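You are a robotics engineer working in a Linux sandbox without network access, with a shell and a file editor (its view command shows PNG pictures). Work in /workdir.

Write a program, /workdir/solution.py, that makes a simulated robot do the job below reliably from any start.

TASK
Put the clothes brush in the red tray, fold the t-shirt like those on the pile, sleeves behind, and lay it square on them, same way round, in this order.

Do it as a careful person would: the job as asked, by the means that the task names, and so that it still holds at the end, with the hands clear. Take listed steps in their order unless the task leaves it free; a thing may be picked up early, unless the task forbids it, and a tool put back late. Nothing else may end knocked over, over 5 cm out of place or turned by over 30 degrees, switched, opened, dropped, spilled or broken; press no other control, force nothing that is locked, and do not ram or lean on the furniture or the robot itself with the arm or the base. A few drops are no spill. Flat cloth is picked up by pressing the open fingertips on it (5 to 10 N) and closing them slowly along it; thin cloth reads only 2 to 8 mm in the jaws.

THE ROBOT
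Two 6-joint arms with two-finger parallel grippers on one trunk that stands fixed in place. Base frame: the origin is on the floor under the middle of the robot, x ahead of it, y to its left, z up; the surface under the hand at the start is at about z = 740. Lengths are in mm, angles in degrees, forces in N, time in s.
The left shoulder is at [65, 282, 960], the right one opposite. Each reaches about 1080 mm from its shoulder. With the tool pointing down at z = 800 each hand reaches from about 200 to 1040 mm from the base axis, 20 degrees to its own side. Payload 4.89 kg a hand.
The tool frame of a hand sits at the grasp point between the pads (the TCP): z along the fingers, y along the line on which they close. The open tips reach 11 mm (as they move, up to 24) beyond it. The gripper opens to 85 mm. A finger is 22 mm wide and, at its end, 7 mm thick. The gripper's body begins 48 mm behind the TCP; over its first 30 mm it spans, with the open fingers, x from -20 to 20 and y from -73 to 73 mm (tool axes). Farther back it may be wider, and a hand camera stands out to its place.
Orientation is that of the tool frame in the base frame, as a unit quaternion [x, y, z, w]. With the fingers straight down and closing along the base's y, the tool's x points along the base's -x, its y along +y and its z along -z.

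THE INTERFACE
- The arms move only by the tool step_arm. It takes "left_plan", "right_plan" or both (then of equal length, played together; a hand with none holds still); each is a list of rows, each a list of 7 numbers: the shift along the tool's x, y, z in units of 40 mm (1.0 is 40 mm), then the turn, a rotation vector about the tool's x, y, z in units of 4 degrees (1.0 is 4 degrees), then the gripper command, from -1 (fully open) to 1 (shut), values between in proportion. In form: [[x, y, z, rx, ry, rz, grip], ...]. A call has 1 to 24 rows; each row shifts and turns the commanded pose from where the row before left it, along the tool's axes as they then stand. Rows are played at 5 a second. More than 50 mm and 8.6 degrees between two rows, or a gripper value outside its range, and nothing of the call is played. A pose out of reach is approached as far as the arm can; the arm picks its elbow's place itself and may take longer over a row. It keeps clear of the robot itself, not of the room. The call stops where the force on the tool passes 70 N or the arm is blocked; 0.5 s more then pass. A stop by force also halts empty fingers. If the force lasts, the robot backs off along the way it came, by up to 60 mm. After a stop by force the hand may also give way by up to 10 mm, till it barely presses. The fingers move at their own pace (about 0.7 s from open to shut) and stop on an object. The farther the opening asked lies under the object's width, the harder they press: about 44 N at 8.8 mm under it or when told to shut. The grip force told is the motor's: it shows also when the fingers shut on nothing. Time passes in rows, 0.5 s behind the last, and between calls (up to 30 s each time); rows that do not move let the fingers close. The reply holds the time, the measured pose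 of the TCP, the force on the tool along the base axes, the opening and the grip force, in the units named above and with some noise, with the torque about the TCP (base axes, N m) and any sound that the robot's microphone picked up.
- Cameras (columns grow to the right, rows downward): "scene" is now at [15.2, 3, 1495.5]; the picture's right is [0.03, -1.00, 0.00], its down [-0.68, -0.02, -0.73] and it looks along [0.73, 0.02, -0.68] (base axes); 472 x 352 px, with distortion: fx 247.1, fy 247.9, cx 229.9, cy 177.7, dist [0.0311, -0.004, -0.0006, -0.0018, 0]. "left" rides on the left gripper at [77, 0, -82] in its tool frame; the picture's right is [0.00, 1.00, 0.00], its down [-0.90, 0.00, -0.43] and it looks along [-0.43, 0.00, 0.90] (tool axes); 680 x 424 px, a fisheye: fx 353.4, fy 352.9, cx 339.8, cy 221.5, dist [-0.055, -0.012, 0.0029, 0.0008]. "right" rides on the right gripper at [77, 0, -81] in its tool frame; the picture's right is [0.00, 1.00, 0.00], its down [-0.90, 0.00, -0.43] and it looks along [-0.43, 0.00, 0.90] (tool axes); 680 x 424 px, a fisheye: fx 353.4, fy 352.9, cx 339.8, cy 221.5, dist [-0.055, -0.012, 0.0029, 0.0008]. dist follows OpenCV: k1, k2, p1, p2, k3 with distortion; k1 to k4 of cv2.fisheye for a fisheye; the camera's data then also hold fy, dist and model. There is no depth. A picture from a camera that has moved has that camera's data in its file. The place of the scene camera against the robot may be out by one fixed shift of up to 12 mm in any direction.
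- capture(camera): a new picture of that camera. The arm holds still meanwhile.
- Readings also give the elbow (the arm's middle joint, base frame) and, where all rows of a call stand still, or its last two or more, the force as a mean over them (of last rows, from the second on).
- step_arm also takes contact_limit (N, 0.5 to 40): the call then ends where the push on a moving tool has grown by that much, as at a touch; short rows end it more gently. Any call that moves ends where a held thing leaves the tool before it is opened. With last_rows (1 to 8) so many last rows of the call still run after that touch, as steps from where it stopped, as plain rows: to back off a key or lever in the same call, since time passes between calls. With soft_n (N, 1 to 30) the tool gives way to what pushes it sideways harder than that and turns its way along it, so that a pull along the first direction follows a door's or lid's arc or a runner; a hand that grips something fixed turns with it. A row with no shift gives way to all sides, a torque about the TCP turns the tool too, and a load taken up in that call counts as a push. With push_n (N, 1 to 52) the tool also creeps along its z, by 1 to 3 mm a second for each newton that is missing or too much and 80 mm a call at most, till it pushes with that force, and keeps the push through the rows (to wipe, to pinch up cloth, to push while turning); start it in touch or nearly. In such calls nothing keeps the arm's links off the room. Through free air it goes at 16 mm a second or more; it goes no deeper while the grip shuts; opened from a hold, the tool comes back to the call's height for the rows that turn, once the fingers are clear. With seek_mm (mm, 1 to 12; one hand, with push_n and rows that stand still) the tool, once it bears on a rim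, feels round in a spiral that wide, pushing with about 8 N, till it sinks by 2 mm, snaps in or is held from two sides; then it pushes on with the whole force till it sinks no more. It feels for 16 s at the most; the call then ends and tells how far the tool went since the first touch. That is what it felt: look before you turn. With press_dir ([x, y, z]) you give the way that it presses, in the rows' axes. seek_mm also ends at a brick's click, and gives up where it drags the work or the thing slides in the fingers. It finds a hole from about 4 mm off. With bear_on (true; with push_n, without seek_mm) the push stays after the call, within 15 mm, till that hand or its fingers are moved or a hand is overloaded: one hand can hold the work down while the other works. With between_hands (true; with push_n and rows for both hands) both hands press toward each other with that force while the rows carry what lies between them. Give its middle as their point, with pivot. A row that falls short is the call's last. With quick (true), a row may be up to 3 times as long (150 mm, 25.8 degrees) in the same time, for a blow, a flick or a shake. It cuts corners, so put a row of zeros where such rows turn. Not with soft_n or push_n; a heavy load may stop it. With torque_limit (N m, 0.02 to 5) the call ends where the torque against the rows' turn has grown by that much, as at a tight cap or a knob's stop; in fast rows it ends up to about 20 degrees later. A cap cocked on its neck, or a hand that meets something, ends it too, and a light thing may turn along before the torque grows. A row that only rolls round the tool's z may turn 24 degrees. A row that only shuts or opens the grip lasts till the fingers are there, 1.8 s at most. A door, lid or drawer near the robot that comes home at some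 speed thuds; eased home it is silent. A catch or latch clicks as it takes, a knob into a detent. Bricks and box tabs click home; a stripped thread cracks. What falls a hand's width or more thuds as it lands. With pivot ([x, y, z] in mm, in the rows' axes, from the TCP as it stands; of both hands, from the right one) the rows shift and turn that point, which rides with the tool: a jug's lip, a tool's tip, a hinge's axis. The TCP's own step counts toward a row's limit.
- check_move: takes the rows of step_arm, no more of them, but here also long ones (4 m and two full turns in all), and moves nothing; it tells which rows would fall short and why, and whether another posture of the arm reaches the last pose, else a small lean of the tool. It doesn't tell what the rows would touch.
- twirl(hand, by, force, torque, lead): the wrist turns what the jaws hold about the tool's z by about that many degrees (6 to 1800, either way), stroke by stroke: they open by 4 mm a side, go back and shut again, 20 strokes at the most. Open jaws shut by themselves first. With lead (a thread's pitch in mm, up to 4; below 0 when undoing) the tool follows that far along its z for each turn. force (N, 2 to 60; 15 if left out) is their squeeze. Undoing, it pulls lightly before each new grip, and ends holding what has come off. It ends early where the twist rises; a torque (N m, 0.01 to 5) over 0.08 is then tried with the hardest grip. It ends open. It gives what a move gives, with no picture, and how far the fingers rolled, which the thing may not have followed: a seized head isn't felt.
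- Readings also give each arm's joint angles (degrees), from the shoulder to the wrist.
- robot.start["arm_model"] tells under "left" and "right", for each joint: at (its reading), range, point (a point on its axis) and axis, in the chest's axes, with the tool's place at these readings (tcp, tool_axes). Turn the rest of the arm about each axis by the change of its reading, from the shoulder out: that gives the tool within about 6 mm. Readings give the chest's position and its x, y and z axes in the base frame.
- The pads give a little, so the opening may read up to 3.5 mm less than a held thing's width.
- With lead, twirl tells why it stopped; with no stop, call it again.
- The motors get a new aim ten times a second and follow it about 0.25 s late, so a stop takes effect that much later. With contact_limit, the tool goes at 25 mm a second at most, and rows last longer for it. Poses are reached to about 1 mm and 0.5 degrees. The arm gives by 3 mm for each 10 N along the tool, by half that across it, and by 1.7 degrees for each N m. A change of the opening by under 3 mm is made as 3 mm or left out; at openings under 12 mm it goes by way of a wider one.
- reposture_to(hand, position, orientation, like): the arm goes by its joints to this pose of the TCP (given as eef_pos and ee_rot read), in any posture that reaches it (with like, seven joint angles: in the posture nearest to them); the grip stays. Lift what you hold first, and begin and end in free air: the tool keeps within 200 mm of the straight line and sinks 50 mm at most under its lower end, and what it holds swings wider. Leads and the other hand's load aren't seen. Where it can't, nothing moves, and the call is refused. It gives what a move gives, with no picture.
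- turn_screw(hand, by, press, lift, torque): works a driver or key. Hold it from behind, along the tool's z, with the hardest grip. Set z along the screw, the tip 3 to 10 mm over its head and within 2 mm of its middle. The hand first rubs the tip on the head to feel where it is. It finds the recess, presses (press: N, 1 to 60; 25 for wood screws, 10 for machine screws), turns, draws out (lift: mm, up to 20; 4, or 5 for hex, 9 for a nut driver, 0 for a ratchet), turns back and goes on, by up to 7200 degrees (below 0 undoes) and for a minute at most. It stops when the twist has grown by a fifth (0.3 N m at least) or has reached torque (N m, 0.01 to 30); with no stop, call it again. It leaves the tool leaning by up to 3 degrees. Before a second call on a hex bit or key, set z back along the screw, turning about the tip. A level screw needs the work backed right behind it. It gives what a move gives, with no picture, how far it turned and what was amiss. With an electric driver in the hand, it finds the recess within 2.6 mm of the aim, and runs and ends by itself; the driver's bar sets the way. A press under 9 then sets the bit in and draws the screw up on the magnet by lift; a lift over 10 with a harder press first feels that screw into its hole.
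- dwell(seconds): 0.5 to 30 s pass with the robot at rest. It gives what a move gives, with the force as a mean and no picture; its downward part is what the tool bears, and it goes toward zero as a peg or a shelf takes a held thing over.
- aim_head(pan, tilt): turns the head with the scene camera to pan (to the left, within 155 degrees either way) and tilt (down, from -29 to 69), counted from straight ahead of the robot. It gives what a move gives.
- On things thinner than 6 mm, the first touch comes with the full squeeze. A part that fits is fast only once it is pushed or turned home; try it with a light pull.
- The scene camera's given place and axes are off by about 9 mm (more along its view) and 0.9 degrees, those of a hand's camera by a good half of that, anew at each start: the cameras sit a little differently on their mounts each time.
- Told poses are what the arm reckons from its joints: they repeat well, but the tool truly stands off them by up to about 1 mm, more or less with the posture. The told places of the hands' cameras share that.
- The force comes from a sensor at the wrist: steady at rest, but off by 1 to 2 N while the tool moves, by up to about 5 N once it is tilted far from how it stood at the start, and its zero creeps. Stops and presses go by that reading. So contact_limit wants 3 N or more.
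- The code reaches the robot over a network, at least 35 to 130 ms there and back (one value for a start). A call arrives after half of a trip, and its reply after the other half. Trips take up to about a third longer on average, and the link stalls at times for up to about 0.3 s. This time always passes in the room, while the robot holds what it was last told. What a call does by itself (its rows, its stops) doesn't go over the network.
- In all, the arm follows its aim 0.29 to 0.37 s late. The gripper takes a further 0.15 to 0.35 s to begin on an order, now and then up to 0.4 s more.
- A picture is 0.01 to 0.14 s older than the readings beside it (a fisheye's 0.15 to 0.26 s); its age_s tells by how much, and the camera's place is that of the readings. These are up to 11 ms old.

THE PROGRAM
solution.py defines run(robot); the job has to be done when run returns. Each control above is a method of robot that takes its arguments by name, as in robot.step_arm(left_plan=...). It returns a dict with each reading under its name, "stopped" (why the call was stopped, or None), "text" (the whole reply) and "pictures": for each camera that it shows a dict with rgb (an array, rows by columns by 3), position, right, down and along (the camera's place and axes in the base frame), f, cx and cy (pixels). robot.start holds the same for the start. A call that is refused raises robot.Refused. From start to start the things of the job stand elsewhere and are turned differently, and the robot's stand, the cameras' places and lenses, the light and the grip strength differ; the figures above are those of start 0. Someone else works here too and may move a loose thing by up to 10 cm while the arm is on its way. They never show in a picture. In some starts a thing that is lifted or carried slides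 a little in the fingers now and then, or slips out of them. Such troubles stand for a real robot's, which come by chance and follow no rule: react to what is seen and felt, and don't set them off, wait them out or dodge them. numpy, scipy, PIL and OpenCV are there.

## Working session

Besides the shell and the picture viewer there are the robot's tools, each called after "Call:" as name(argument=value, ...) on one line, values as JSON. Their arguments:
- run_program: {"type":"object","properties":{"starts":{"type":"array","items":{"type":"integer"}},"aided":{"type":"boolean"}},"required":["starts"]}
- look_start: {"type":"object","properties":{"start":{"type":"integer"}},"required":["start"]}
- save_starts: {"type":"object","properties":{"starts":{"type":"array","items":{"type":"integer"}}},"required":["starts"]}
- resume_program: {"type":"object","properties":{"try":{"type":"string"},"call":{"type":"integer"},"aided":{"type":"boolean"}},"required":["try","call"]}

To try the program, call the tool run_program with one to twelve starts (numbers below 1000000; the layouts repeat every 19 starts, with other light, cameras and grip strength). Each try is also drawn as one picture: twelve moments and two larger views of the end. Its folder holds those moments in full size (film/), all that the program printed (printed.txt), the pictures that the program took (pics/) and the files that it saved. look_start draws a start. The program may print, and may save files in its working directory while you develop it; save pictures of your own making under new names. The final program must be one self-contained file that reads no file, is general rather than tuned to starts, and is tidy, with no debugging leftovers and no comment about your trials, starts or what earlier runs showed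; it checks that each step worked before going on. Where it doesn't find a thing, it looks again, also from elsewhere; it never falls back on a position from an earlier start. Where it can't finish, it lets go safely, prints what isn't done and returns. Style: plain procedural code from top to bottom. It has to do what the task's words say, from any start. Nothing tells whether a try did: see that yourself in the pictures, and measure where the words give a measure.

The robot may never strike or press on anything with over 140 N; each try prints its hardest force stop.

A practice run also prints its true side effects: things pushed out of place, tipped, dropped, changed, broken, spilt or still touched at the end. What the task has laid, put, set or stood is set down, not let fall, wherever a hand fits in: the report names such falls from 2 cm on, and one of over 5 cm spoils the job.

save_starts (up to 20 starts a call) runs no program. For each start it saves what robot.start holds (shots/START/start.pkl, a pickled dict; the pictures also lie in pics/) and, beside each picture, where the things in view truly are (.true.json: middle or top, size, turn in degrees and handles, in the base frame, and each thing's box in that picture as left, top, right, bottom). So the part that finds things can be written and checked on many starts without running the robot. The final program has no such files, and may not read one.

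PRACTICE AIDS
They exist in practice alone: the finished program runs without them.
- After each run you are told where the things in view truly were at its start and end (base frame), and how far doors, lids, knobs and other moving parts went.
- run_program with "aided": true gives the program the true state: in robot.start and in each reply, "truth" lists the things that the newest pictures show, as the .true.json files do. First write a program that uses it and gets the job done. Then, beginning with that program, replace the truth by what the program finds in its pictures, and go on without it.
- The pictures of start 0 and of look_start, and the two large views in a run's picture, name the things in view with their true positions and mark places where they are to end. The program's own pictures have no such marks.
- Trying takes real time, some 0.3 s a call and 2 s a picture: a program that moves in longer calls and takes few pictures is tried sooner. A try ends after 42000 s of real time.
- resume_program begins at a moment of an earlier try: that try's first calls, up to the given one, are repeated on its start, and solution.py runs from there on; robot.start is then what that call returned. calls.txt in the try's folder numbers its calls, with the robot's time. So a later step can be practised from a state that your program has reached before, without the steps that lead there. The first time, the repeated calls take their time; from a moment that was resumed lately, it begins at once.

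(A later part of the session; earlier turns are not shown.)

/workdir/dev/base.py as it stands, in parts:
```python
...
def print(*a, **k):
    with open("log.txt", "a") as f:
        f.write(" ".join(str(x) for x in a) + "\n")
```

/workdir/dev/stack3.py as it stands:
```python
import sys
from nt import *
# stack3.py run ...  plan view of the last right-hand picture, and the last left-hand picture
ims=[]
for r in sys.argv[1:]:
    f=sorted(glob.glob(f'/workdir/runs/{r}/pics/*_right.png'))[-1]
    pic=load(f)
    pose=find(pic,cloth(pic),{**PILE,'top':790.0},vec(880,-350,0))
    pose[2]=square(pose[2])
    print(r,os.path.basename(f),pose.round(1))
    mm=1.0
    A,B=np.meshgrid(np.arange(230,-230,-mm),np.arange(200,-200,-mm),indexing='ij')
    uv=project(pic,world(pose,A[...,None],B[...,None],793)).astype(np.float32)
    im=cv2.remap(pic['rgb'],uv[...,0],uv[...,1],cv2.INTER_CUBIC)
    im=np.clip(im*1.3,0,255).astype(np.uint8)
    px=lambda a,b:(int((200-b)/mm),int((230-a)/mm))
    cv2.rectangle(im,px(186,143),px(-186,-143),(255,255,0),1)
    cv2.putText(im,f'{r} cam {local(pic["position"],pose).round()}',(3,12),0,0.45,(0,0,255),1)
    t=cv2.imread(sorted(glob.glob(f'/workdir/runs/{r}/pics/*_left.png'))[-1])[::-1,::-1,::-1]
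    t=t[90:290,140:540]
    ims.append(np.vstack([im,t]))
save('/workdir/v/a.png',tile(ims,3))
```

Call:
run_program(starts=[223,224,225,226,227,228,229,230,231,232,234,235])

```text
start 223: the program ran to its end; ended at 353 s after 179 calls; force stops 0; side effects: none; picture: runs/052_start223/film.png
truly, at the start (base frame, mm): clothes brush middle [887.0, -389.0, 795.0], turned -64.0 degrees; tee caddy top [833.0, 420.0, 744.0], turned -110.0 degrees; teal t-shirt middle [847.0, -29.0, 784.0], its own corners (two of the hem, then the upper outer ends) [[855.0, -122.0, 743.0], [829.0, -18.0, 742.0], [972.0, -109.0, 752.0], [788.0, -97.0, 741.0]], the middle of its top edge [879.0, 81.0, 744.0], 12% lying open; folded teal t-shirt middle [901.0, -404.0, 769.0], turned -77.0 degrees; folded teal t-shirt middle [894.0, -399.0, 750.0], turned -80.0 degrees; red tray middle [833.0, 420.0, 757.0], turned -110.0 degrees
truly, at the end (base frame, mm): clothes brush middle [838.0, 425.0, 760.0], turned -109.0 degrees; tee caddy top [835.0, 418.0, 744.0], turned -110.0 degrees; teal t-shirt middle [885.0, -415.0, 789.0], its own corners (two of the hem, then the upper outer ends) [[1017.0, -371.0, 781.0], [1054.0, -446.0, 781.0], [918.0, -360.0, 792.0], [933.0, -447.0, 780.0]], the middle of its top edge [1058.0, -378.0, 781.0], 29% lying open; red tray middle [835.0, 418.0, 757.0], turned -110.0 degrees
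Looking for the brush again: the brush isn't in the hand.
The shirt lies folded on the pile: 3 mm off centre, 0 degrees askew, edges up to 8 mm out.
Done.

start 224: the program ran to its end; ended at 819 s after 370 calls; force stops 1, the hardest at 70 N; side effects: none; picture: runs/052_start224/film.png
truly, at the start (base frame, mm): clothes brush middle [945.0, -343.0, 795.0], turned -92.0 degrees; tee caddy top [806.0, 443.0, 744.0], turned -71.0 degrees; teal t-shirt middle [847.0, -29.0, 784.0], its own corners (two of the hem, then the upper outer ends) [[855.0, -122.0, 743.0], [829.0, -18.0, 742.0], [972.0, -109.0, 752.0], [788.0, -97.0, 741.0]], the middle of its top edge [879.0, 81.0, 744.0], 12% lying open
truly, at the end (base frame, mm): clothes brush middle [798.0, 468.0, 760.0], turned -74.0 degrees; tee caddy top [805.0, 444.0, 744.0], turned -71.0 degrees; teal t-shirt middle [894.0, -356.0, 789.0], its own corners (two of the hem, then the upper outer ends) [[1020.0, -368.0, 781.0], [1000.0, -459.0, 782.0], [951.0, -320.0, 789.0], [937.0, -407.0, 780.0]], the middle of its top edge [1074.0, -408.0, 781.0], 30% lying open; red tray middle [805.0, 444.0, 757.0], turned -71.0 degrees
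The cross fold is off: 347 mm long, 1 degrees askew, hem -4 mm out.
The shirt isn't done yet: the shirt doesn't hang by its sleeves.
The shirt isn't done yet: the print isn't seen on top.
The shirt lies folded on the pile: 9 mm off centre, -1 degrees askew, edges up to 8 mm out.
Done.

start 225: the program ran to its end; ended at 514 s after 244 calls; force stops 0; side effects: none; picture: runs/052_start225/film.png
truly, at the start (base frame, mm): clothes brush middle [931.0, -347.0, 795.0], turned -63.0 degrees; tee caddy top [815.0, 425.0, 744.0], turned -76.0 degrees; teal t-shirt middle [847.0, -29.0, 784.0], its own corners (two of the hem, then the upper outer ends) [[855.0, -122.0, 743.0], [829.0, -18.0, 742.0], [972.0, -109.0, 752.0], [788.0, -97.0, 741.0]], the middle of its top edge [879.0, 81.0, 744.0], 12% lying open; face cloth middle [638.0, -803.0, 743.0], its own corners [[740.0, -681.0, 744.0], [523.0, -698.0, 743.0], [539.0, -917.0, 743.0], [756.0, -900.0, 743.0]], 100% lying open; brush cap middle [520.0, -960.0, 779.0], turned 180.0 degrees; brush cap middle [465.0, -990.0, 779.0], turned 180.0 degrees; settled polish bottle middle [520.0, -960.0, 765.0], turned 180.0 degrees; settled polish bottle middle [465.0, -990.0, 765.0], turned 180.0 degrees
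truly, at the end (base frame, mm): clothes brush middle [810.0, 440.0, 760.0], turned -74.0 degrees; tee caddy top [814.0, 424.0, 744.0], turned -76.0 degrees; teal t-shirt middle [920.0, -361.0, 790.0], its own corners (two of the hem, then the upper outer ends) [[1046.0, -312.0, 781.0], [1083.0, -384.0, 781.0], [947.0, -301.0, 789.0], [993.0, -402.0, 781.0]], the middle of its top edge [1098.0, -312.0, 781.0], 30% lying open; red tray middle [814.0, 424.0, 757.0], turned -76.0 degrees
The cross fold is off: 348 mm long, -1 degrees askew, hem -3 mm out.
The shirt lies folded on the pile: 3 mm off centre, 1 degrees askew, edges up to 7 mm out.
Done.

start 226: the program ran to its end; ended at 344 s after 167 calls; force stops 0; side effects: none; picture: runs/052_start226/film.png
truly, at the start (base frame, mm): clothes brush middle [912.0, -358.0, 795.0], turned -68.0 degrees; tee caddy top [829.0, 437.0, 744.0], turned -92.0 degrees; teal t-shirt middle [893.0, -12.0, 784.0], its own corners (two of the hem, then the upper outer ends) [[885.0, 82.0, 743.0], [911.0, -23.0, 742.0], [767.0, 68.0, 752.0], [952.0, 57.0, 741.0]], the middle of its top edge [861.0, -121.0, 744.0], 12% lying open; folded teal t-shirt middle [926.0, -373.0, 769.0], turned -82.0 degrees; folded teal t-shirt middle [919.0, -369.0, 750.0], turned -84.0 degrees
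truly, at the end (base frame, mm): clothes brush middle [834.0, 446.0, 760.0], turned -92.0 degrees; tee caddy top [831.0, 435.0, 744.0], turned -91.0 degrees; teal t-shirt middle [908.0, -381.0, 788.0], its own corners (two of the hem, then the upper outer ends) [[1053.0, -324.0, 781.0], [1064.0, -427.0, 781.0], [935.0, -331.0, 789.0], [975.0, -421.0, 780.0]], the middle of its top edge [1086.0, -363.0, 781.0], 30% lying open; red tray middle [831.0, 435.0, 757.0], turned -91.0 degrees
Looking for the brush again: the brush isn't in the hand.
The shirt lies folded on the pile: 7 mm off centre, -1 degrees askew, edges up to 8 mm out.
Done.

start 227: the program ran to its end; ended at 1509 s after 677 calls; force stops 0; side effects: none; picture: runs/052_start227/film.png
truly, at the start (base frame, mm): clothes brush middle [851.0, -396.0, 795.0], turned -85.0 degrees; tee caddy top [785.0, 425.0, 744.0], turned -116.0 degrees; teal t-shirt middle [893.0, -12.0, 784.0], its own corners (two of the hem, then the upper outer ends) [[885.0, 82.0, 743.0], [911.0, -23.0, 742.0], [767.0, 68.0, 752.0], [952.0, 57.0, 741.0]], the middle of its top edge [861.0, -121.0, 744.0], 12% lying open; red tray middle [785.0, 425.0, 757.0], turned -116.0 degrees; folded teal t-shirt middle [860.0, -415.0, 769.0], turned -99.0 degrees; folded teal t-shirt middle [855.0, -408.0, 750.0], turned -101.0 degrees
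truly, at the end (base frame, mm): clothes brush middle [798.0, 448.0, 760.0], turned -115.0 degrees; tee caddy top [783.0, 423.0, 744.0], turned -115.0 degrees; teal t-shirt middle [840.0, -412.0, 789.0], its own corners (two of the hem, then the upper outer ends) [[971.0, -419.0, 781.0], [989.0, -492.0, 781.0], [866.0, -360.0, 788.0], [920.0, -460.0, 780.0]], the middle of its top edge [1021.0, -429.0, 781.0], 30% lying open; red tray middle [783.0, 423.0, 757.0], turned -115.0 degrees; folded teal t-shirt middle [865.0, -414.0, 769.0], turned -91.0 degrees; folded teal t-shirt middle [858.0, -415.0, 750.0], turned -93.0 degrees
The shirt isn't done yet: the shirt isn't neat on the pile (8 mm off centre, 0 degrees askew, edges up to 15 mm out).
The shirt isn't done yet: the shirt isn't neat on the pile (9 mm off centre, 2 degrees askew, edges up to 63 mm out).
The shirt isn't done yet: the shirt doesn't open out.
The shirt isn't done yet: the shirt's tip can't be pinched.
The shirt isn't done yet: the shirt doesn't hang by its sleeves.
The shirt lies folded on the pile: 3 mm off centre, -2 degrees askew, edges up to 4 mm out.
Done.

start 228: the program ran to its end; ended at 352 s after 172 calls; force stops 0; side effects: none; picture: runs/052_start228/film.png
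truly, at the start (base frame, mm): clothes brush middle [912.0, -353.0, 795.0], turned -80.0 degrees; tee caddy top [804.0, 438.0, 744.0], turned -97.0 degrees; teal t-shirt middle [847.0, -29.0, 784.0], its own corners (two of the hem, then the upper outer ends) [[855.0, -122.0, 743.0], [829.0, -18.0, 742.0], [972.0, -109.0, 752.0], [788.0, -97.0, 741.0]], the middle of its top edge [879.0, 81.0, 744.0], 12% lying open; red tray middle [804.0, 438.0, 757.0], turned -97.0 degrees; folded teal t-shirt middle [922.0, -371.0, 769.0], turned -94.0 degrees; folded teal t-shirt middle [916.0, -365.0, 750.0], turned -96.0 degrees
truly, at the end (base frame, mm): clothes brush middle [809.0, 453.0, 760.0], turned -96.0 degrees; tee caddy top [805.0, 438.0, 744.0], turned -96.0 degrees; teal t-shirt middle [896.0, -367.0, 788.0], its own corners (two of the hem, then the upper outer ends) [[1035.0, -337.0, 781.0], [1026.0, -410.0, 781.0], [951.0, -310.0, 789.0], [958.0, -420.0, 780.0]], the middle of its top edge [1082.0, -381.0, 781.0], 30% lying open; red tray middle [805.0, 438.0, 757.0], turned -96.0 degrees
The shirt lies folded on the pile: 2 mm off centre, 1 degrees askew, edges up to 10 mm out.
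Done.

start 229: the program ran to its end; ended at 601 s after 278 calls; force stops 0; side effects: none; picture: runs/052_start229/film.png
truly, at the start (base frame, mm): clothes brush middle [908.0, -324.0, 795.0], turned -82.0 degrees; tee caddy top [840.0, 417.0, 744.0], turned -109.0 degrees; teal t-shirt middle [847.0, -29.0, 784.0], its own corners (two of the hem, then the upper outer ends) [[855.0, -122.0, 743.0], [829.0, -18.0, 742.0], [972.0, -109.0, 752.0], [788.0, -97.0, 741.0]], the middle of its top edge [879.0, 81.0, 744.0], 12% lying open; red tray middle [840.0, 417.0, 757.0], turned -109.0 degrees; face cloth middle [638.0, -803.0, 743.0], its own corners [[740.0, -681.0, 744.0], [523.0, -698.0, 743.0], [539.0, -917.0, 743.0], [756.0, -900.0, 743.0]], 100% lying open; brush cap middle [520.0, -960.0, 779.0], turned 180.0 degrees; brush cap middle [465.0, -990.0, 779.0], turned 180.0 degrees; settled polish bottle middle [520.0, -960.0, 765.0], turned 180.0 degrees; settled polish bottle middle [465.0, -990.0, 765.0], turned 180.0 degrees
truly, at the end (base frame, mm): clothes brush middle [843.0, 423.0, 760.0], turned -108.0 degrees; tee caddy top [840.0, 416.0, 744.0], turned -109.0 degrees; teal t-shirt middle [901.0, -363.0, 789.0], its own corners (two of the hem, then the upper outer ends) [[1044.0, -325.0, 781.0], [1048.0, -426.0, 782.0], [948.0, -323.0, 793.0], [952.0, -415.0, 780.0]], the middle of its top edge [1085.0, -377.0, 781.0], 30% lying open; red tray middle [840.0, 416.0, 757.0], turned -109.0 degrees
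Looking for the brush again: the brush isn't in the hand.
The shirt isn't done yet: the hold is lost.
The cross fold is off: 336 mm long, 11 degrees askew, hem 13 mm out.
The shirt lies folded on the pile: 1 mm off centre, 0 degrees askew, edges up to 10 mm out.
Done.

start 230: the program ran to its end; ended at 650 s after 313 calls; force stops 0; side effects: none; picture: runs/052_start230/film.png
truly, at the start (base frame, mm): clothes brush middle [912.0, -307.0, 795.0], turned -80.0 degrees; tee caddy top [822.0, 452.0, 744.0], turned -73.0 degrees; teal t-shirt middle [893.0, -12.0, 784.0], its own corners (two of the hem, then the upper outer ends) [[885.0, 82.0, 743.0], [911.0, -23.0, 742.0], [767.0, 68.0, 752.0], [952.0, 57.0, 741.0]], the middle of its top edge [861.0, -121.0, 744.0], 12% lying open; red tray middle [822.0, 452.0, 757.0], turned -73.0 degrees; folded teal t-shirt middle [922.0, -326.0, 769.0], turned -94.0 degrees; folded teal t-shirt middle [916.0, -320.0, 750.0], turned -97.0 degrees
truly, at the end (base frame, mm): clothes brush middle [820.0, 461.0, 760.0], turned 107.0 degrees; tee caddy top [823.0, 450.0, 744.0], turned -73.0 degrees; teal t-shirt middle [891.0, -317.0, 789.0], its own corners (two of the hem, then the upper outer ends) [[1031.0, -302.0, 781.0], [1043.0, -383.0, 781.0], [930.0, -273.0, 791.0], [951.0, -348.0, 780.0]], the middle of its top edge [1074.0, -312.0, 781.0], 30% lying open; red tray middle [823.0, 450.0, 757.0], turned -73.0 degrees
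Looking for the brush again: the hold is lost.
The shirt isn't done yet: the hold is lost.
The shirt lies folded on the pile: 8 mm off centre, 2 degrees askew, edges up to 12 mm out.
Done.

start 231: the program ran to its end; ended at 346 s after 179 calls; force stops 0; side effects: none; picture: runs/052_start231/film.png
truly, at the start (base frame, mm): clothes brush middle [892.0, -369.0, 795.0], turned -89.0 degrees; tee caddy top [838.0, 439.0, 744.0], turned -101.0 degrees; teal t-shirt middle [893.0, -12.0, 784.0], its own corners (two of the hem, then the upper outer ends) [[885.0, 82.0, 743.0], [911.0, -22.0, 742.0], [767.0, 69.0, 752.0], [952.0, 57.0, 741.0]], the middle of its top edge [861.0, -121.0, 744.0], 12% lying open; folded teal t-shirt middle [899.0, -389.0, 769.0], turned -102.0 degrees; folded teal t-shirt middle [895.0, -382.0, 750.0], turned -105.0 degrees
truly, at the end (base frame, mm): clothes brush middle [843.0, 452.0, 760.0], turned -99.0 degrees; tee caddy top [839.0, 439.0, 744.0], turned -100.0 degrees; teal t-shirt middle [882.0, -374.0, 789.0], its own corners (two of the hem, then the upper outer ends) [[1028.0, -375.0, 781.0], [1020.0, -467.0, 788.0], [910.0, -332.0, 789.0], [942.0, -428.0, 780.0]], the middle of its top edge [1056.0, -401.0, 781.0], 30% lying open; red tray middle [839.0, 439.0, 757.0], turned -100.0 degrees
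Looking for the brush again: the brush isn't in the hand.
The shirt lies folded on the pile: 3 mm off centre, -1 degrees askew, edges up to 8 mm out.
Done.

start 232: the program ran to its end; ended at 356 s after 181 calls; force stops 0; side effects: none; picture: runs/052_start232/film.png
truly, at the start (base frame, mm): clothes brush middle [821.0, -383.0, 795.0], turned -78.0 degrees; tee caddy top [802.0, 452.0, 744.0], turned -86.0 degrees; teal t-shirt middle [847.0, -28.0, 784.0], its own corners (two of the hem, then the upper outer ends) [[855.0, -122.0, 743.0], [829.0, -18.0, 742.0], [973.0, -109.0, 752.0], [788.0, -97.0, 741.0]], the middle of its top edge [879.0, 81.0, 744.0], 12% lying open; folded teal t-shirt middle [832.0, -401.0, 769.0], turned -92.0 degrees; folded teal t-shirt middle [826.0, -395.0, 750.0], turned -95.0 degrees; red tray middle [802.0, 452.0, 757.0], turned -86.0 degrees
truly, at the end (base frame, mm): clothes brush middle [801.0, 463.0, 763.0], turned -85.0 degrees; tee caddy top [802.0, 451.0, 744.0], turned -85.0 degrees; teal t-shirt middle [803.0, -404.0, 789.0], its own corners (two of the hem, then the upper outer ends) [[948.0, -392.0, 781.0], [963.0, -457.0, 781.0], [834.0, -349.0, 789.0], [856.0, -447.0, 780.0]], the middle of its top edge [981.0, -404.0, 781.0], 29% lying open; red tray middle [802.0, 451.0, 757.0], turned -85.0 degrees; folded teal t-shirt middle [834.0, -399.0, 769.0], turned -90.0 degrees; folded teal t-shirt middle [828.0, -400.0, 750.0], turned -93.0 degrees
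Looking for the brush again: the brush isn't in the hand.
The shirt lies folded on the pile: 11 mm off centre, 1 degrees askew, edges up to 10 mm out.
Done.

start 234: the program ran to its end; ended at 310 s after 158 calls; force stops 0; side effects: none; picture: runs/052_start234/film.png
truly, at the start (base frame, mm): clothes brush middle [927.0, -322.0, 795.0], turned -88.0 degrees; tee caddy top [797.0, 445.0, 744.0], turned -85.0 degrees; teal t-shirt middle [893.0, -12.0, 784.0], its own corners (two of the hem, then the upper outer ends) [[885.0, 82.0, 743.0], [911.0, -23.0, 742.0], [767.0, 68.0, 752.0], [952.0, 57.0, 741.0]], the middle of its top edge [861.0, -121.0, 744.0], 12% lying open; face cloth middle [638.0, -803.0, 743.0], its own corners [[740.0, -681.0, 744.0], [523.0, -698.0, 743.0], [539.0, -917.0, 743.0], [756.0, -900.0, 743.0]], 100% lying open; brush cap middle [520.0, -960.0, 779.0], turned 180.0 degrees; brush cap middle [465.0, -990.0, 779.0], turned 180.0 degrees; settled polish bottle middle [520.0, -960.0, 765.0], turned 180.0 degrees; settled polish bottle middle [465.0, -990.0, 765.0], turned 180.0 degrees
truly, at the end (base frame, mm): clothes brush middle [800.0, 459.0, 760.0], turned -85.0 degrees; tee caddy top [799.0, 442.0, 744.0], turned -86.0 degrees; teal t-shirt middle [904.0, -349.0, 788.0], its own corners (two of the hem, then the upper outer ends) [[1046.0, -366.0, 781.0], [1019.0, -445.0, 781.0], [950.0, -311.0, 789.0], [948.0, -403.0, 780.0]], the middle of its top edge [1080.0, -393.0, 781.0], 30% lying open; red tray middle [799.0, 442.0, 757.0], turned -86.0 degrees
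The shirt lies folded on the pile: 6 mm off centre, 0 degrees askew, edges up to 12 mm out.
Done.

start 235: the program ran to its end; ended at 867 s after 407 calls; force stops 0; side effects: none; picture: runs/052_start235/film.png
truly, at the start (base frame, mm): clothes brush middle [889.0, -403.0, 795.0], turned -70.0 degrees; tee caddy top [831.0, 446.0, 744.0], turned -75.0 degrees; teal t-shirt middle [847.0, -29.0, 784.0], its own corners (two of the hem, then the upper outer ends) [[855.0, -122.0, 743.0], [829.0, -18.0, 742.0], [972.0, -109.0, 752.0], [788.0, -97.0, 741.0]], the middle of its top edge [879.0, 81.0, 744.0], 12% lying open; folded teal t-shirt middle [902.0, -419.0, 769.0], turned -83.0 degrees; folded teal t-shirt middle [895.0, -414.0, 750.0], turned -86.0 degrees
truly, at the end (base frame, mm): clothes brush middle [830.0, 456.0, 760.0], turned -76.0 degrees; tee caddy top [830.0, 444.0, 744.0], turned -76.0 degrees; teal t-shirt middle [889.0, -423.0, 789.0], its own corners (two of the hem, then the upper outer ends) [[1044.0, -391.0, 781.0], [1037.0, -466.0, 781.0], [926.0, -383.0, 793.0], [941.0, -459.0, 780.0]], the middle of its top edge [1067.0, -395.0, 781.0], 30% lying open; red tray middle [830.0, 444.0, 757.0], turned -76.0 degrees
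The cross fold is off: 373 mm long, -0 degrees askew, hem 6 mm out.
The shirt isn't done yet: the shirt doesn't hang by its sleeves.
The shirt isn't done yet: the shirt doesn't hang by its sleeves.
The shirt lies folded on the pile: 6 mm off centre, 1 degrees askew, edges up to 8 mm out.
Done.
```

```bash
cd /workdir/dev; cmp ../solution.py final_052.py && echo same; A=$(ls -d ../runs/052_* | head -6); B=$(ls -d ../runs/052_* | tail -6); ONLY=1 python3 stack2.py $A | tail; cp ../v/a.png ../v/s1.png; ONLY=1 python3 stack2.py $B | tail; cp ../v/a.png ../v/s2.png; python3 stack3.py $A; cp ../v/a.png ../v/e1.png; python3 stack3.py $B; cp ../v/a.png ../v/e2.png
```

```text
same
../runs/052_start223 153_right.png 176_right.png [ 724.4 -265.9    9.5]
../runs/052_start224 349_right.png 369_right.png [ 723.4 -237.5  -17.3]
../runs/052_start225 219_right.png 241_right.png [ 726.  -276.4   10.9]
../runs/052_start226 141_right.png 165_right.png [ 734.3 -264.9    5.7]
../runs/052_start227 671_right.png 691_right.png [ 738.1 -229.    -2.8]
../runs/052_start228 144_right.png 167_right.png [ 727.8 -246.3   -4.7]
../runs/052_start229 260_right.png 281_right.png [ 735.1 -231.9   -6.4]
../runs/052_start230 289_right.png 314_right.png [ 721.4 -237.6   -3.8]
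../runs/052_start231 137_right.png 160_right.png [ 728.2 -224.2  -13.5]
../runs/052_start232 154_right.png 177_right.png [ 732.1 -252.8   -2.1]
../runs/052_start234 129_right.png 153_right.png [ 722.3 -233.1  -13.6]
../runs/052_start235 387_right.png 407_right.png [ 728.  -243.2    4.9]
../runs/052_start223 193_right.png [ 896.2 -420.4   11.2]
../runs/052_start224 390_right.png [ 896.8 -360.7  -14.6]
../runs/052_start225 263_right.png [ 935.9 -353.2   16.9]
../runs/052_start226 182_right.png [ 935.6 -388.9    8. ]
../runs/052_start227 707_right.png [ 868.1 -410.6    1.8]
../runs/052_start228 185_right.png [ 908.8 -366.3   -0.2]
../runs/052_start229 298_right.png [ 923.1 -362.1   -4.1]
../runs/052_start230 335_right.png [ 914.1 -314.7    2.2]
../runs/052_start231 192_right.png [ 900.8 -376.2   -4.7]
../runs/052_start232 194_right.png [ 826.7 -401.6    2.4]
../runs/052_start234 170_right.png [ 921.2 -353.4  -11.6]
../runs/052_start235 423_right.png [ 898.1 -424.1    9.3]
```

View /workdir/v/s1.png

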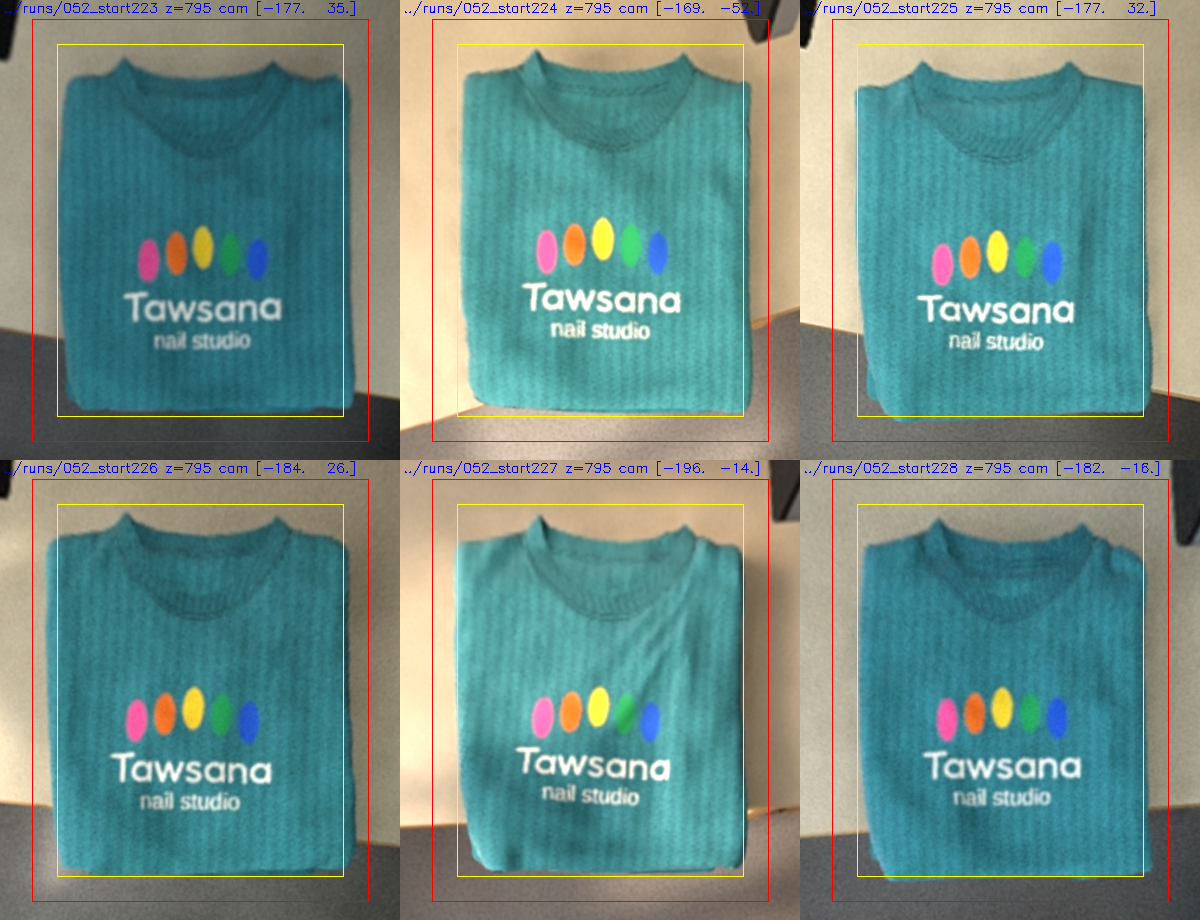

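View /workdir/v/s2.png

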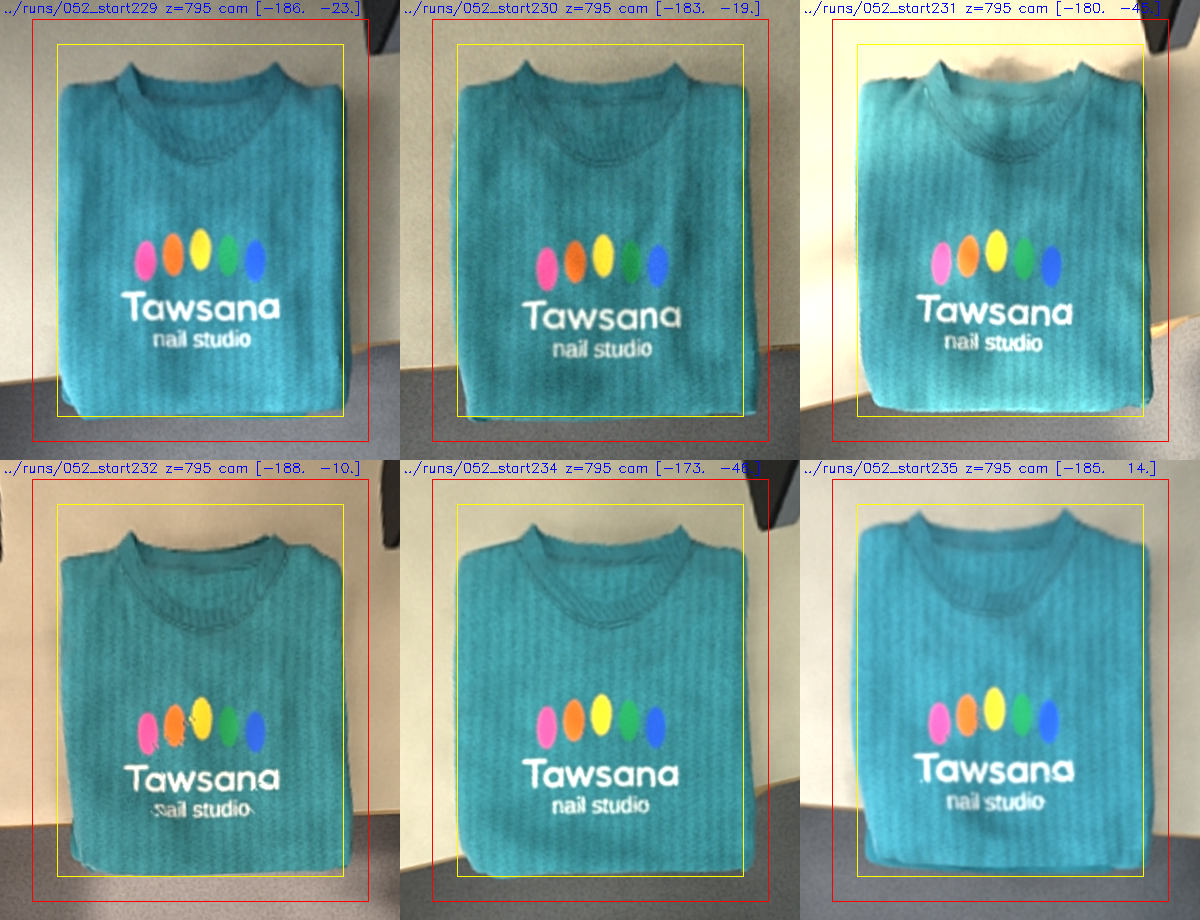

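View /workdir/v/e1.png

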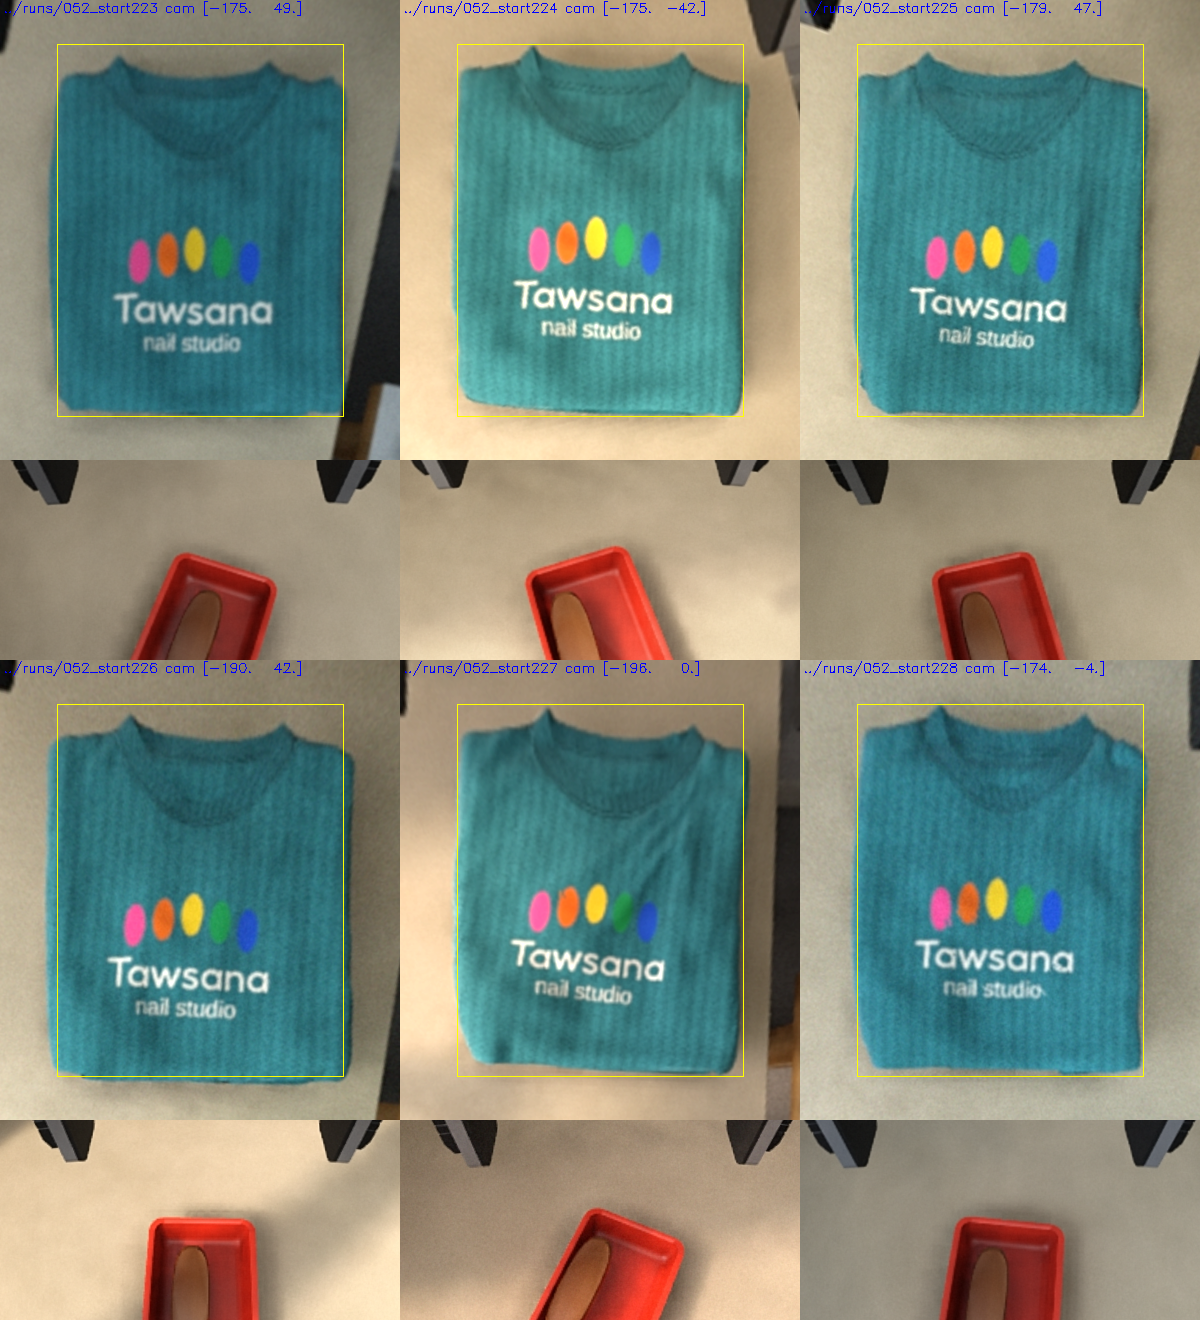

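View /workdir/v/e2.png

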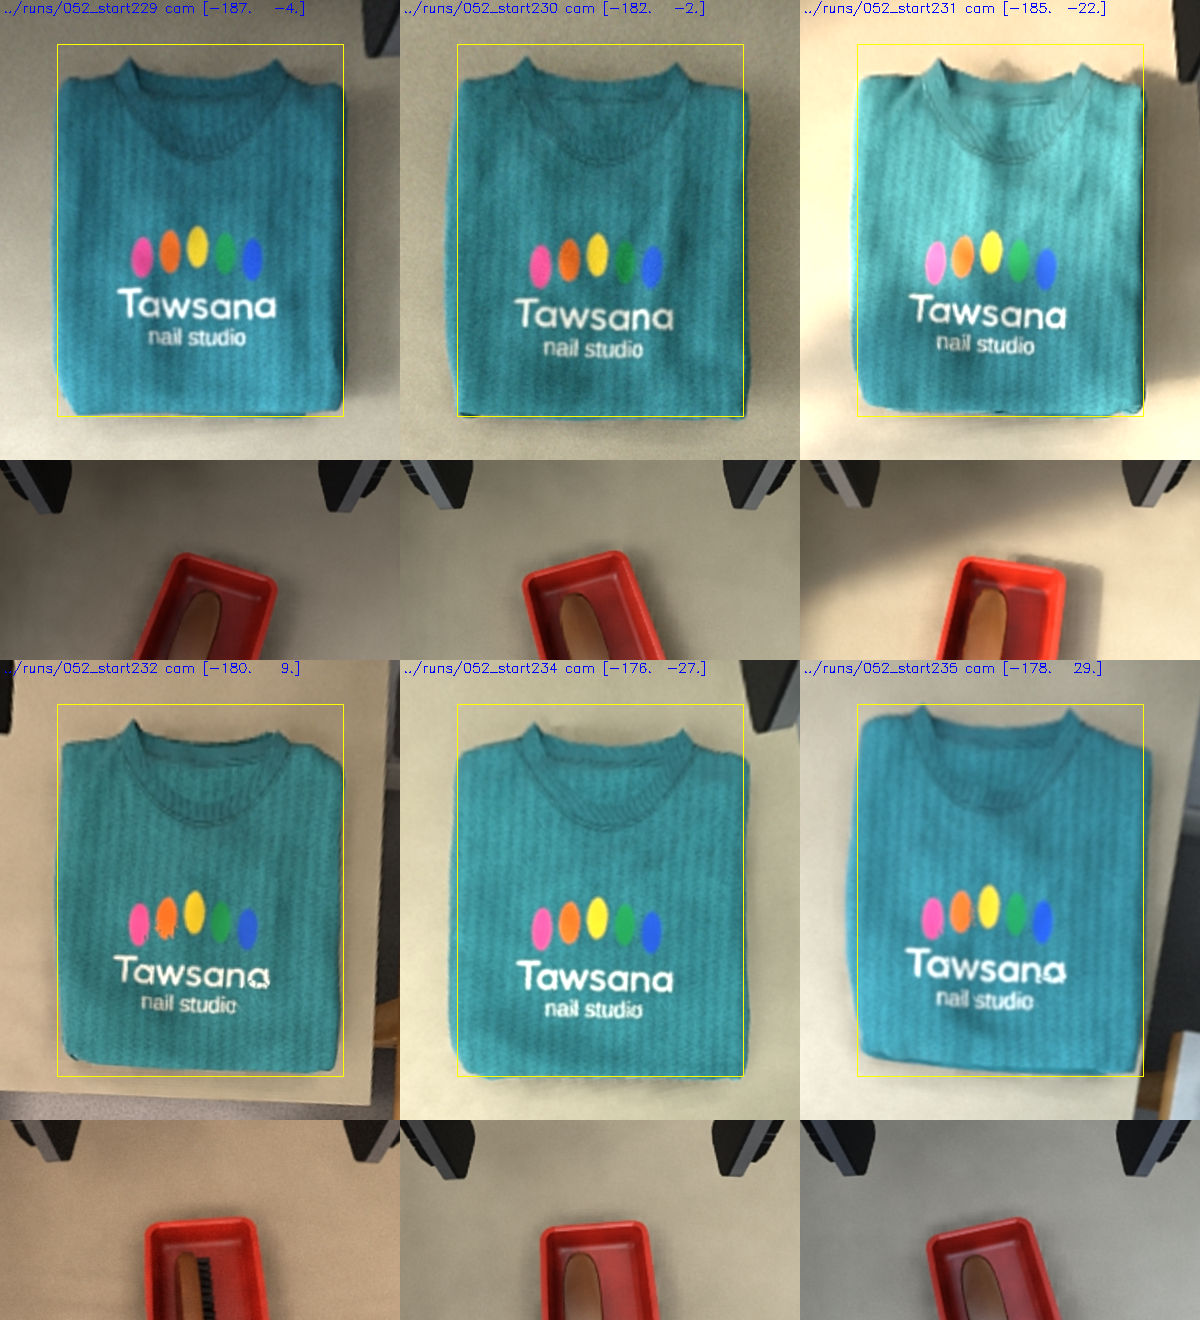

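```bash
cd /workdir; ls runs/052_start224; grep -v "step_arm$\|capture$" runs/052_start224/calls.txt | head; tail -48 runs/052_start224/calls.txt | tr '\n' ';'; echo; grep -n "open(\|truth\|DEV\|FINAL\|import \|pickle" solution.py; grep -n "#" solution.py | cut -c1-150; python3 -m py_compile solution.py && echo compiles; python3 - <<'E'
import numpy as np
# neck and shirt middle in the axes of the top shirt of the pile, from the reported true end state
for n,pile,yaw,mid,neck in ((227,(865,-414),-91,(840,-412),(1021,-429)),(232,(834,-399),-90,(803,-404),(981,-404))):
    t=np.radians(yaw+90); R=np.array([[np.cos(t),-np.sin(t)],[np.sin(t),np.cos(t)]])
    print(n,((np.array(mid)-pile)@R).round(),((np.array(neck)-pile)@R).round())
E
```

```text
calls.txt
film
film.png
pics
printed.txt
solution.py
323 712.9 s step_arm;324 718.5 s step_arm;325 720.1 s step_arm;326 725.5 s step_arm;327 730.9 s step_arm;328 736.3 s step_arm;329 741.7 s step_arm;330 743.5 s step_arm;331 743.7 s capture;332 746.2 s step_arm;333 748.4 s step_arm;334 749.6 s step_arm;335 751.2 s step_arm;336 753.2 s step_arm;337 754.4 s step_arm;338 755.8 s step_arm;339 759.0 s step_arm;340 763.0 s step_arm;341 764.6 s step_arm;342 767.6 s step_arm;343 772.6 s step_arm;344 774.2 s step_arm;345 775.8 s step_arm;346 775.9 s capture;347 778.7 s step_arm;348 785.4 s step_arm;349 787.0 s step_arm;350 788.6 s step_arm;351 788.8 s capture;352 790.6 s step_arm;353 792.6 s step_arm;354 792.7 s capture;355 794.7 s step_arm;356 796.3 s step_arm;357 797.9 s step_arm;358 800.4 s step_arm;359 803.4 s step_arm;360 806.4 s step_arm;361 806.5 s capture;362 807.9 s step_arm;363 808.0 s capture;364 809.5 s step_arm;365 811.5 s step_arm;366 812.7 s step_arm;367 814.0 s step_arm;368 816.0 s step_arm;369 817.2 s step_arm;370 818.9 s step_arm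;
9:import cv2
10:import numpy as np
11:from scipy import ndimage, optimize
12:from scipy.spatial.transform import Rotation as Rot, Slerp
21:# The table's top and front edge, and the top of the pile and of a shirt on it.
25:# Shapes of the rigid things: half sizes, corner radius, the heights of their outlines, and how they narrow downward.
31:# The shirt: pieces of its outline, its print, and its folds.
42:# Places to work at, chosen by the reach of the arms.
47:# No new attempt at the shirt is begun after so many seconds.
50:# What is known: the robot, its last reply, the grips asked for, the cameras' errors, and where the things are.
58:# ---------------------------------------------------------------- geometry
118:# ---------------------------------------------------------------- the arms
290:# ---------------------------------------------------------------- the cameras
382:# ---------------------------------------------------------------- colours
412:# ---------------------------------------------------------------- finding the rigid things
566:# ---------------------------------------------------------------- seeing the shirt
703:# ---------------------------------------------------------------- the brush, the tray and the pile
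863:# ---------------------------------------------------------------- handling cloth
983:# ---------------------------------------------------------------- opening the shirt out
1071:# ---------------------------------------------------------------- folding
1245:# ---------------------------------------------------------------- the job
compiles
227 [-25.   2.] [156. -12.]
232 [-31.  -5.] [147.  -5.]
```

View /workdir/runs/052_start224/film.png

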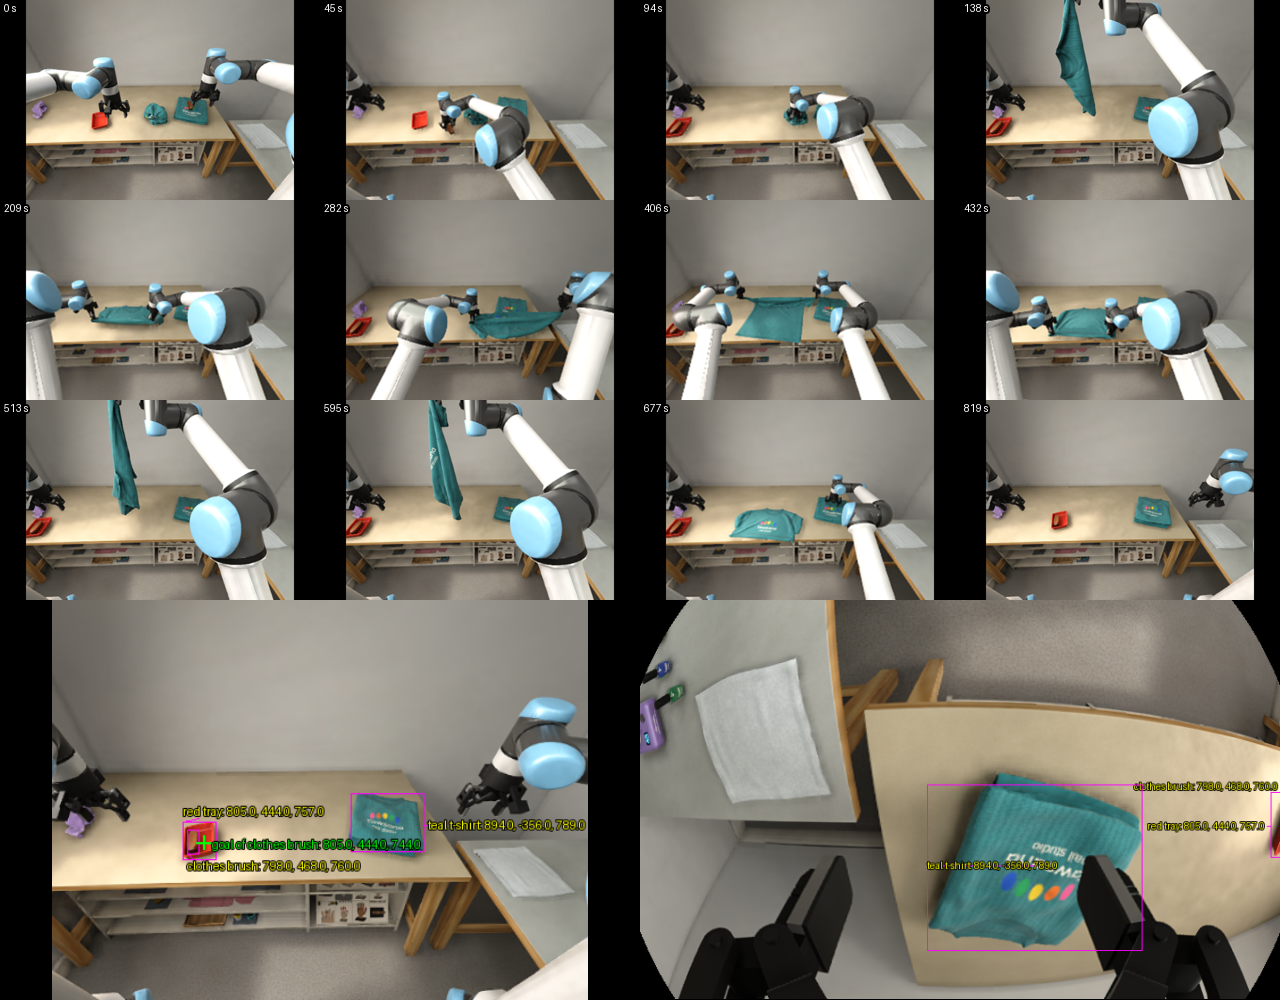

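View /workdir/runs/052_start232/film.png

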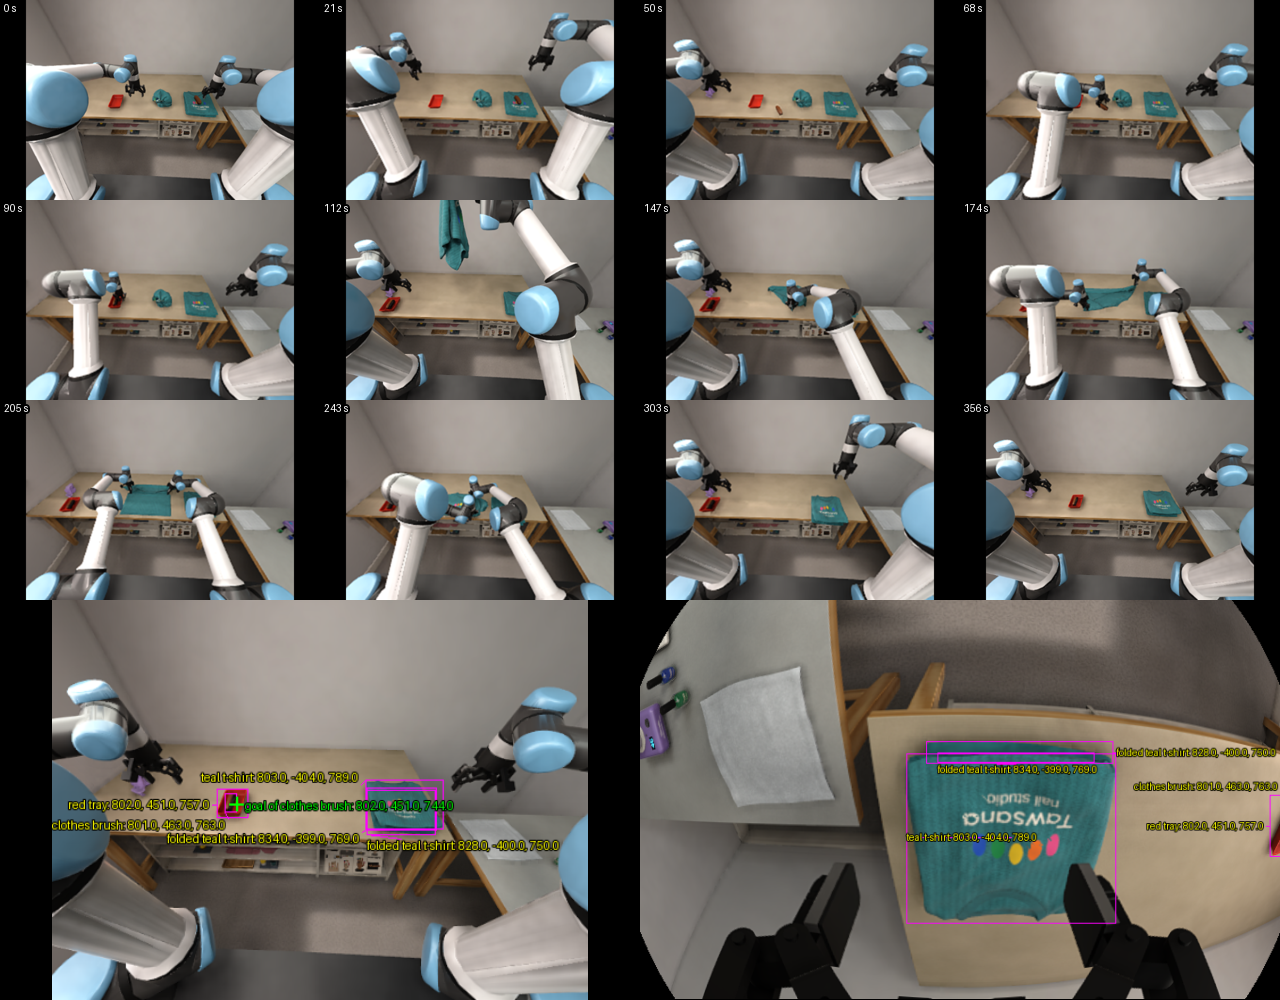

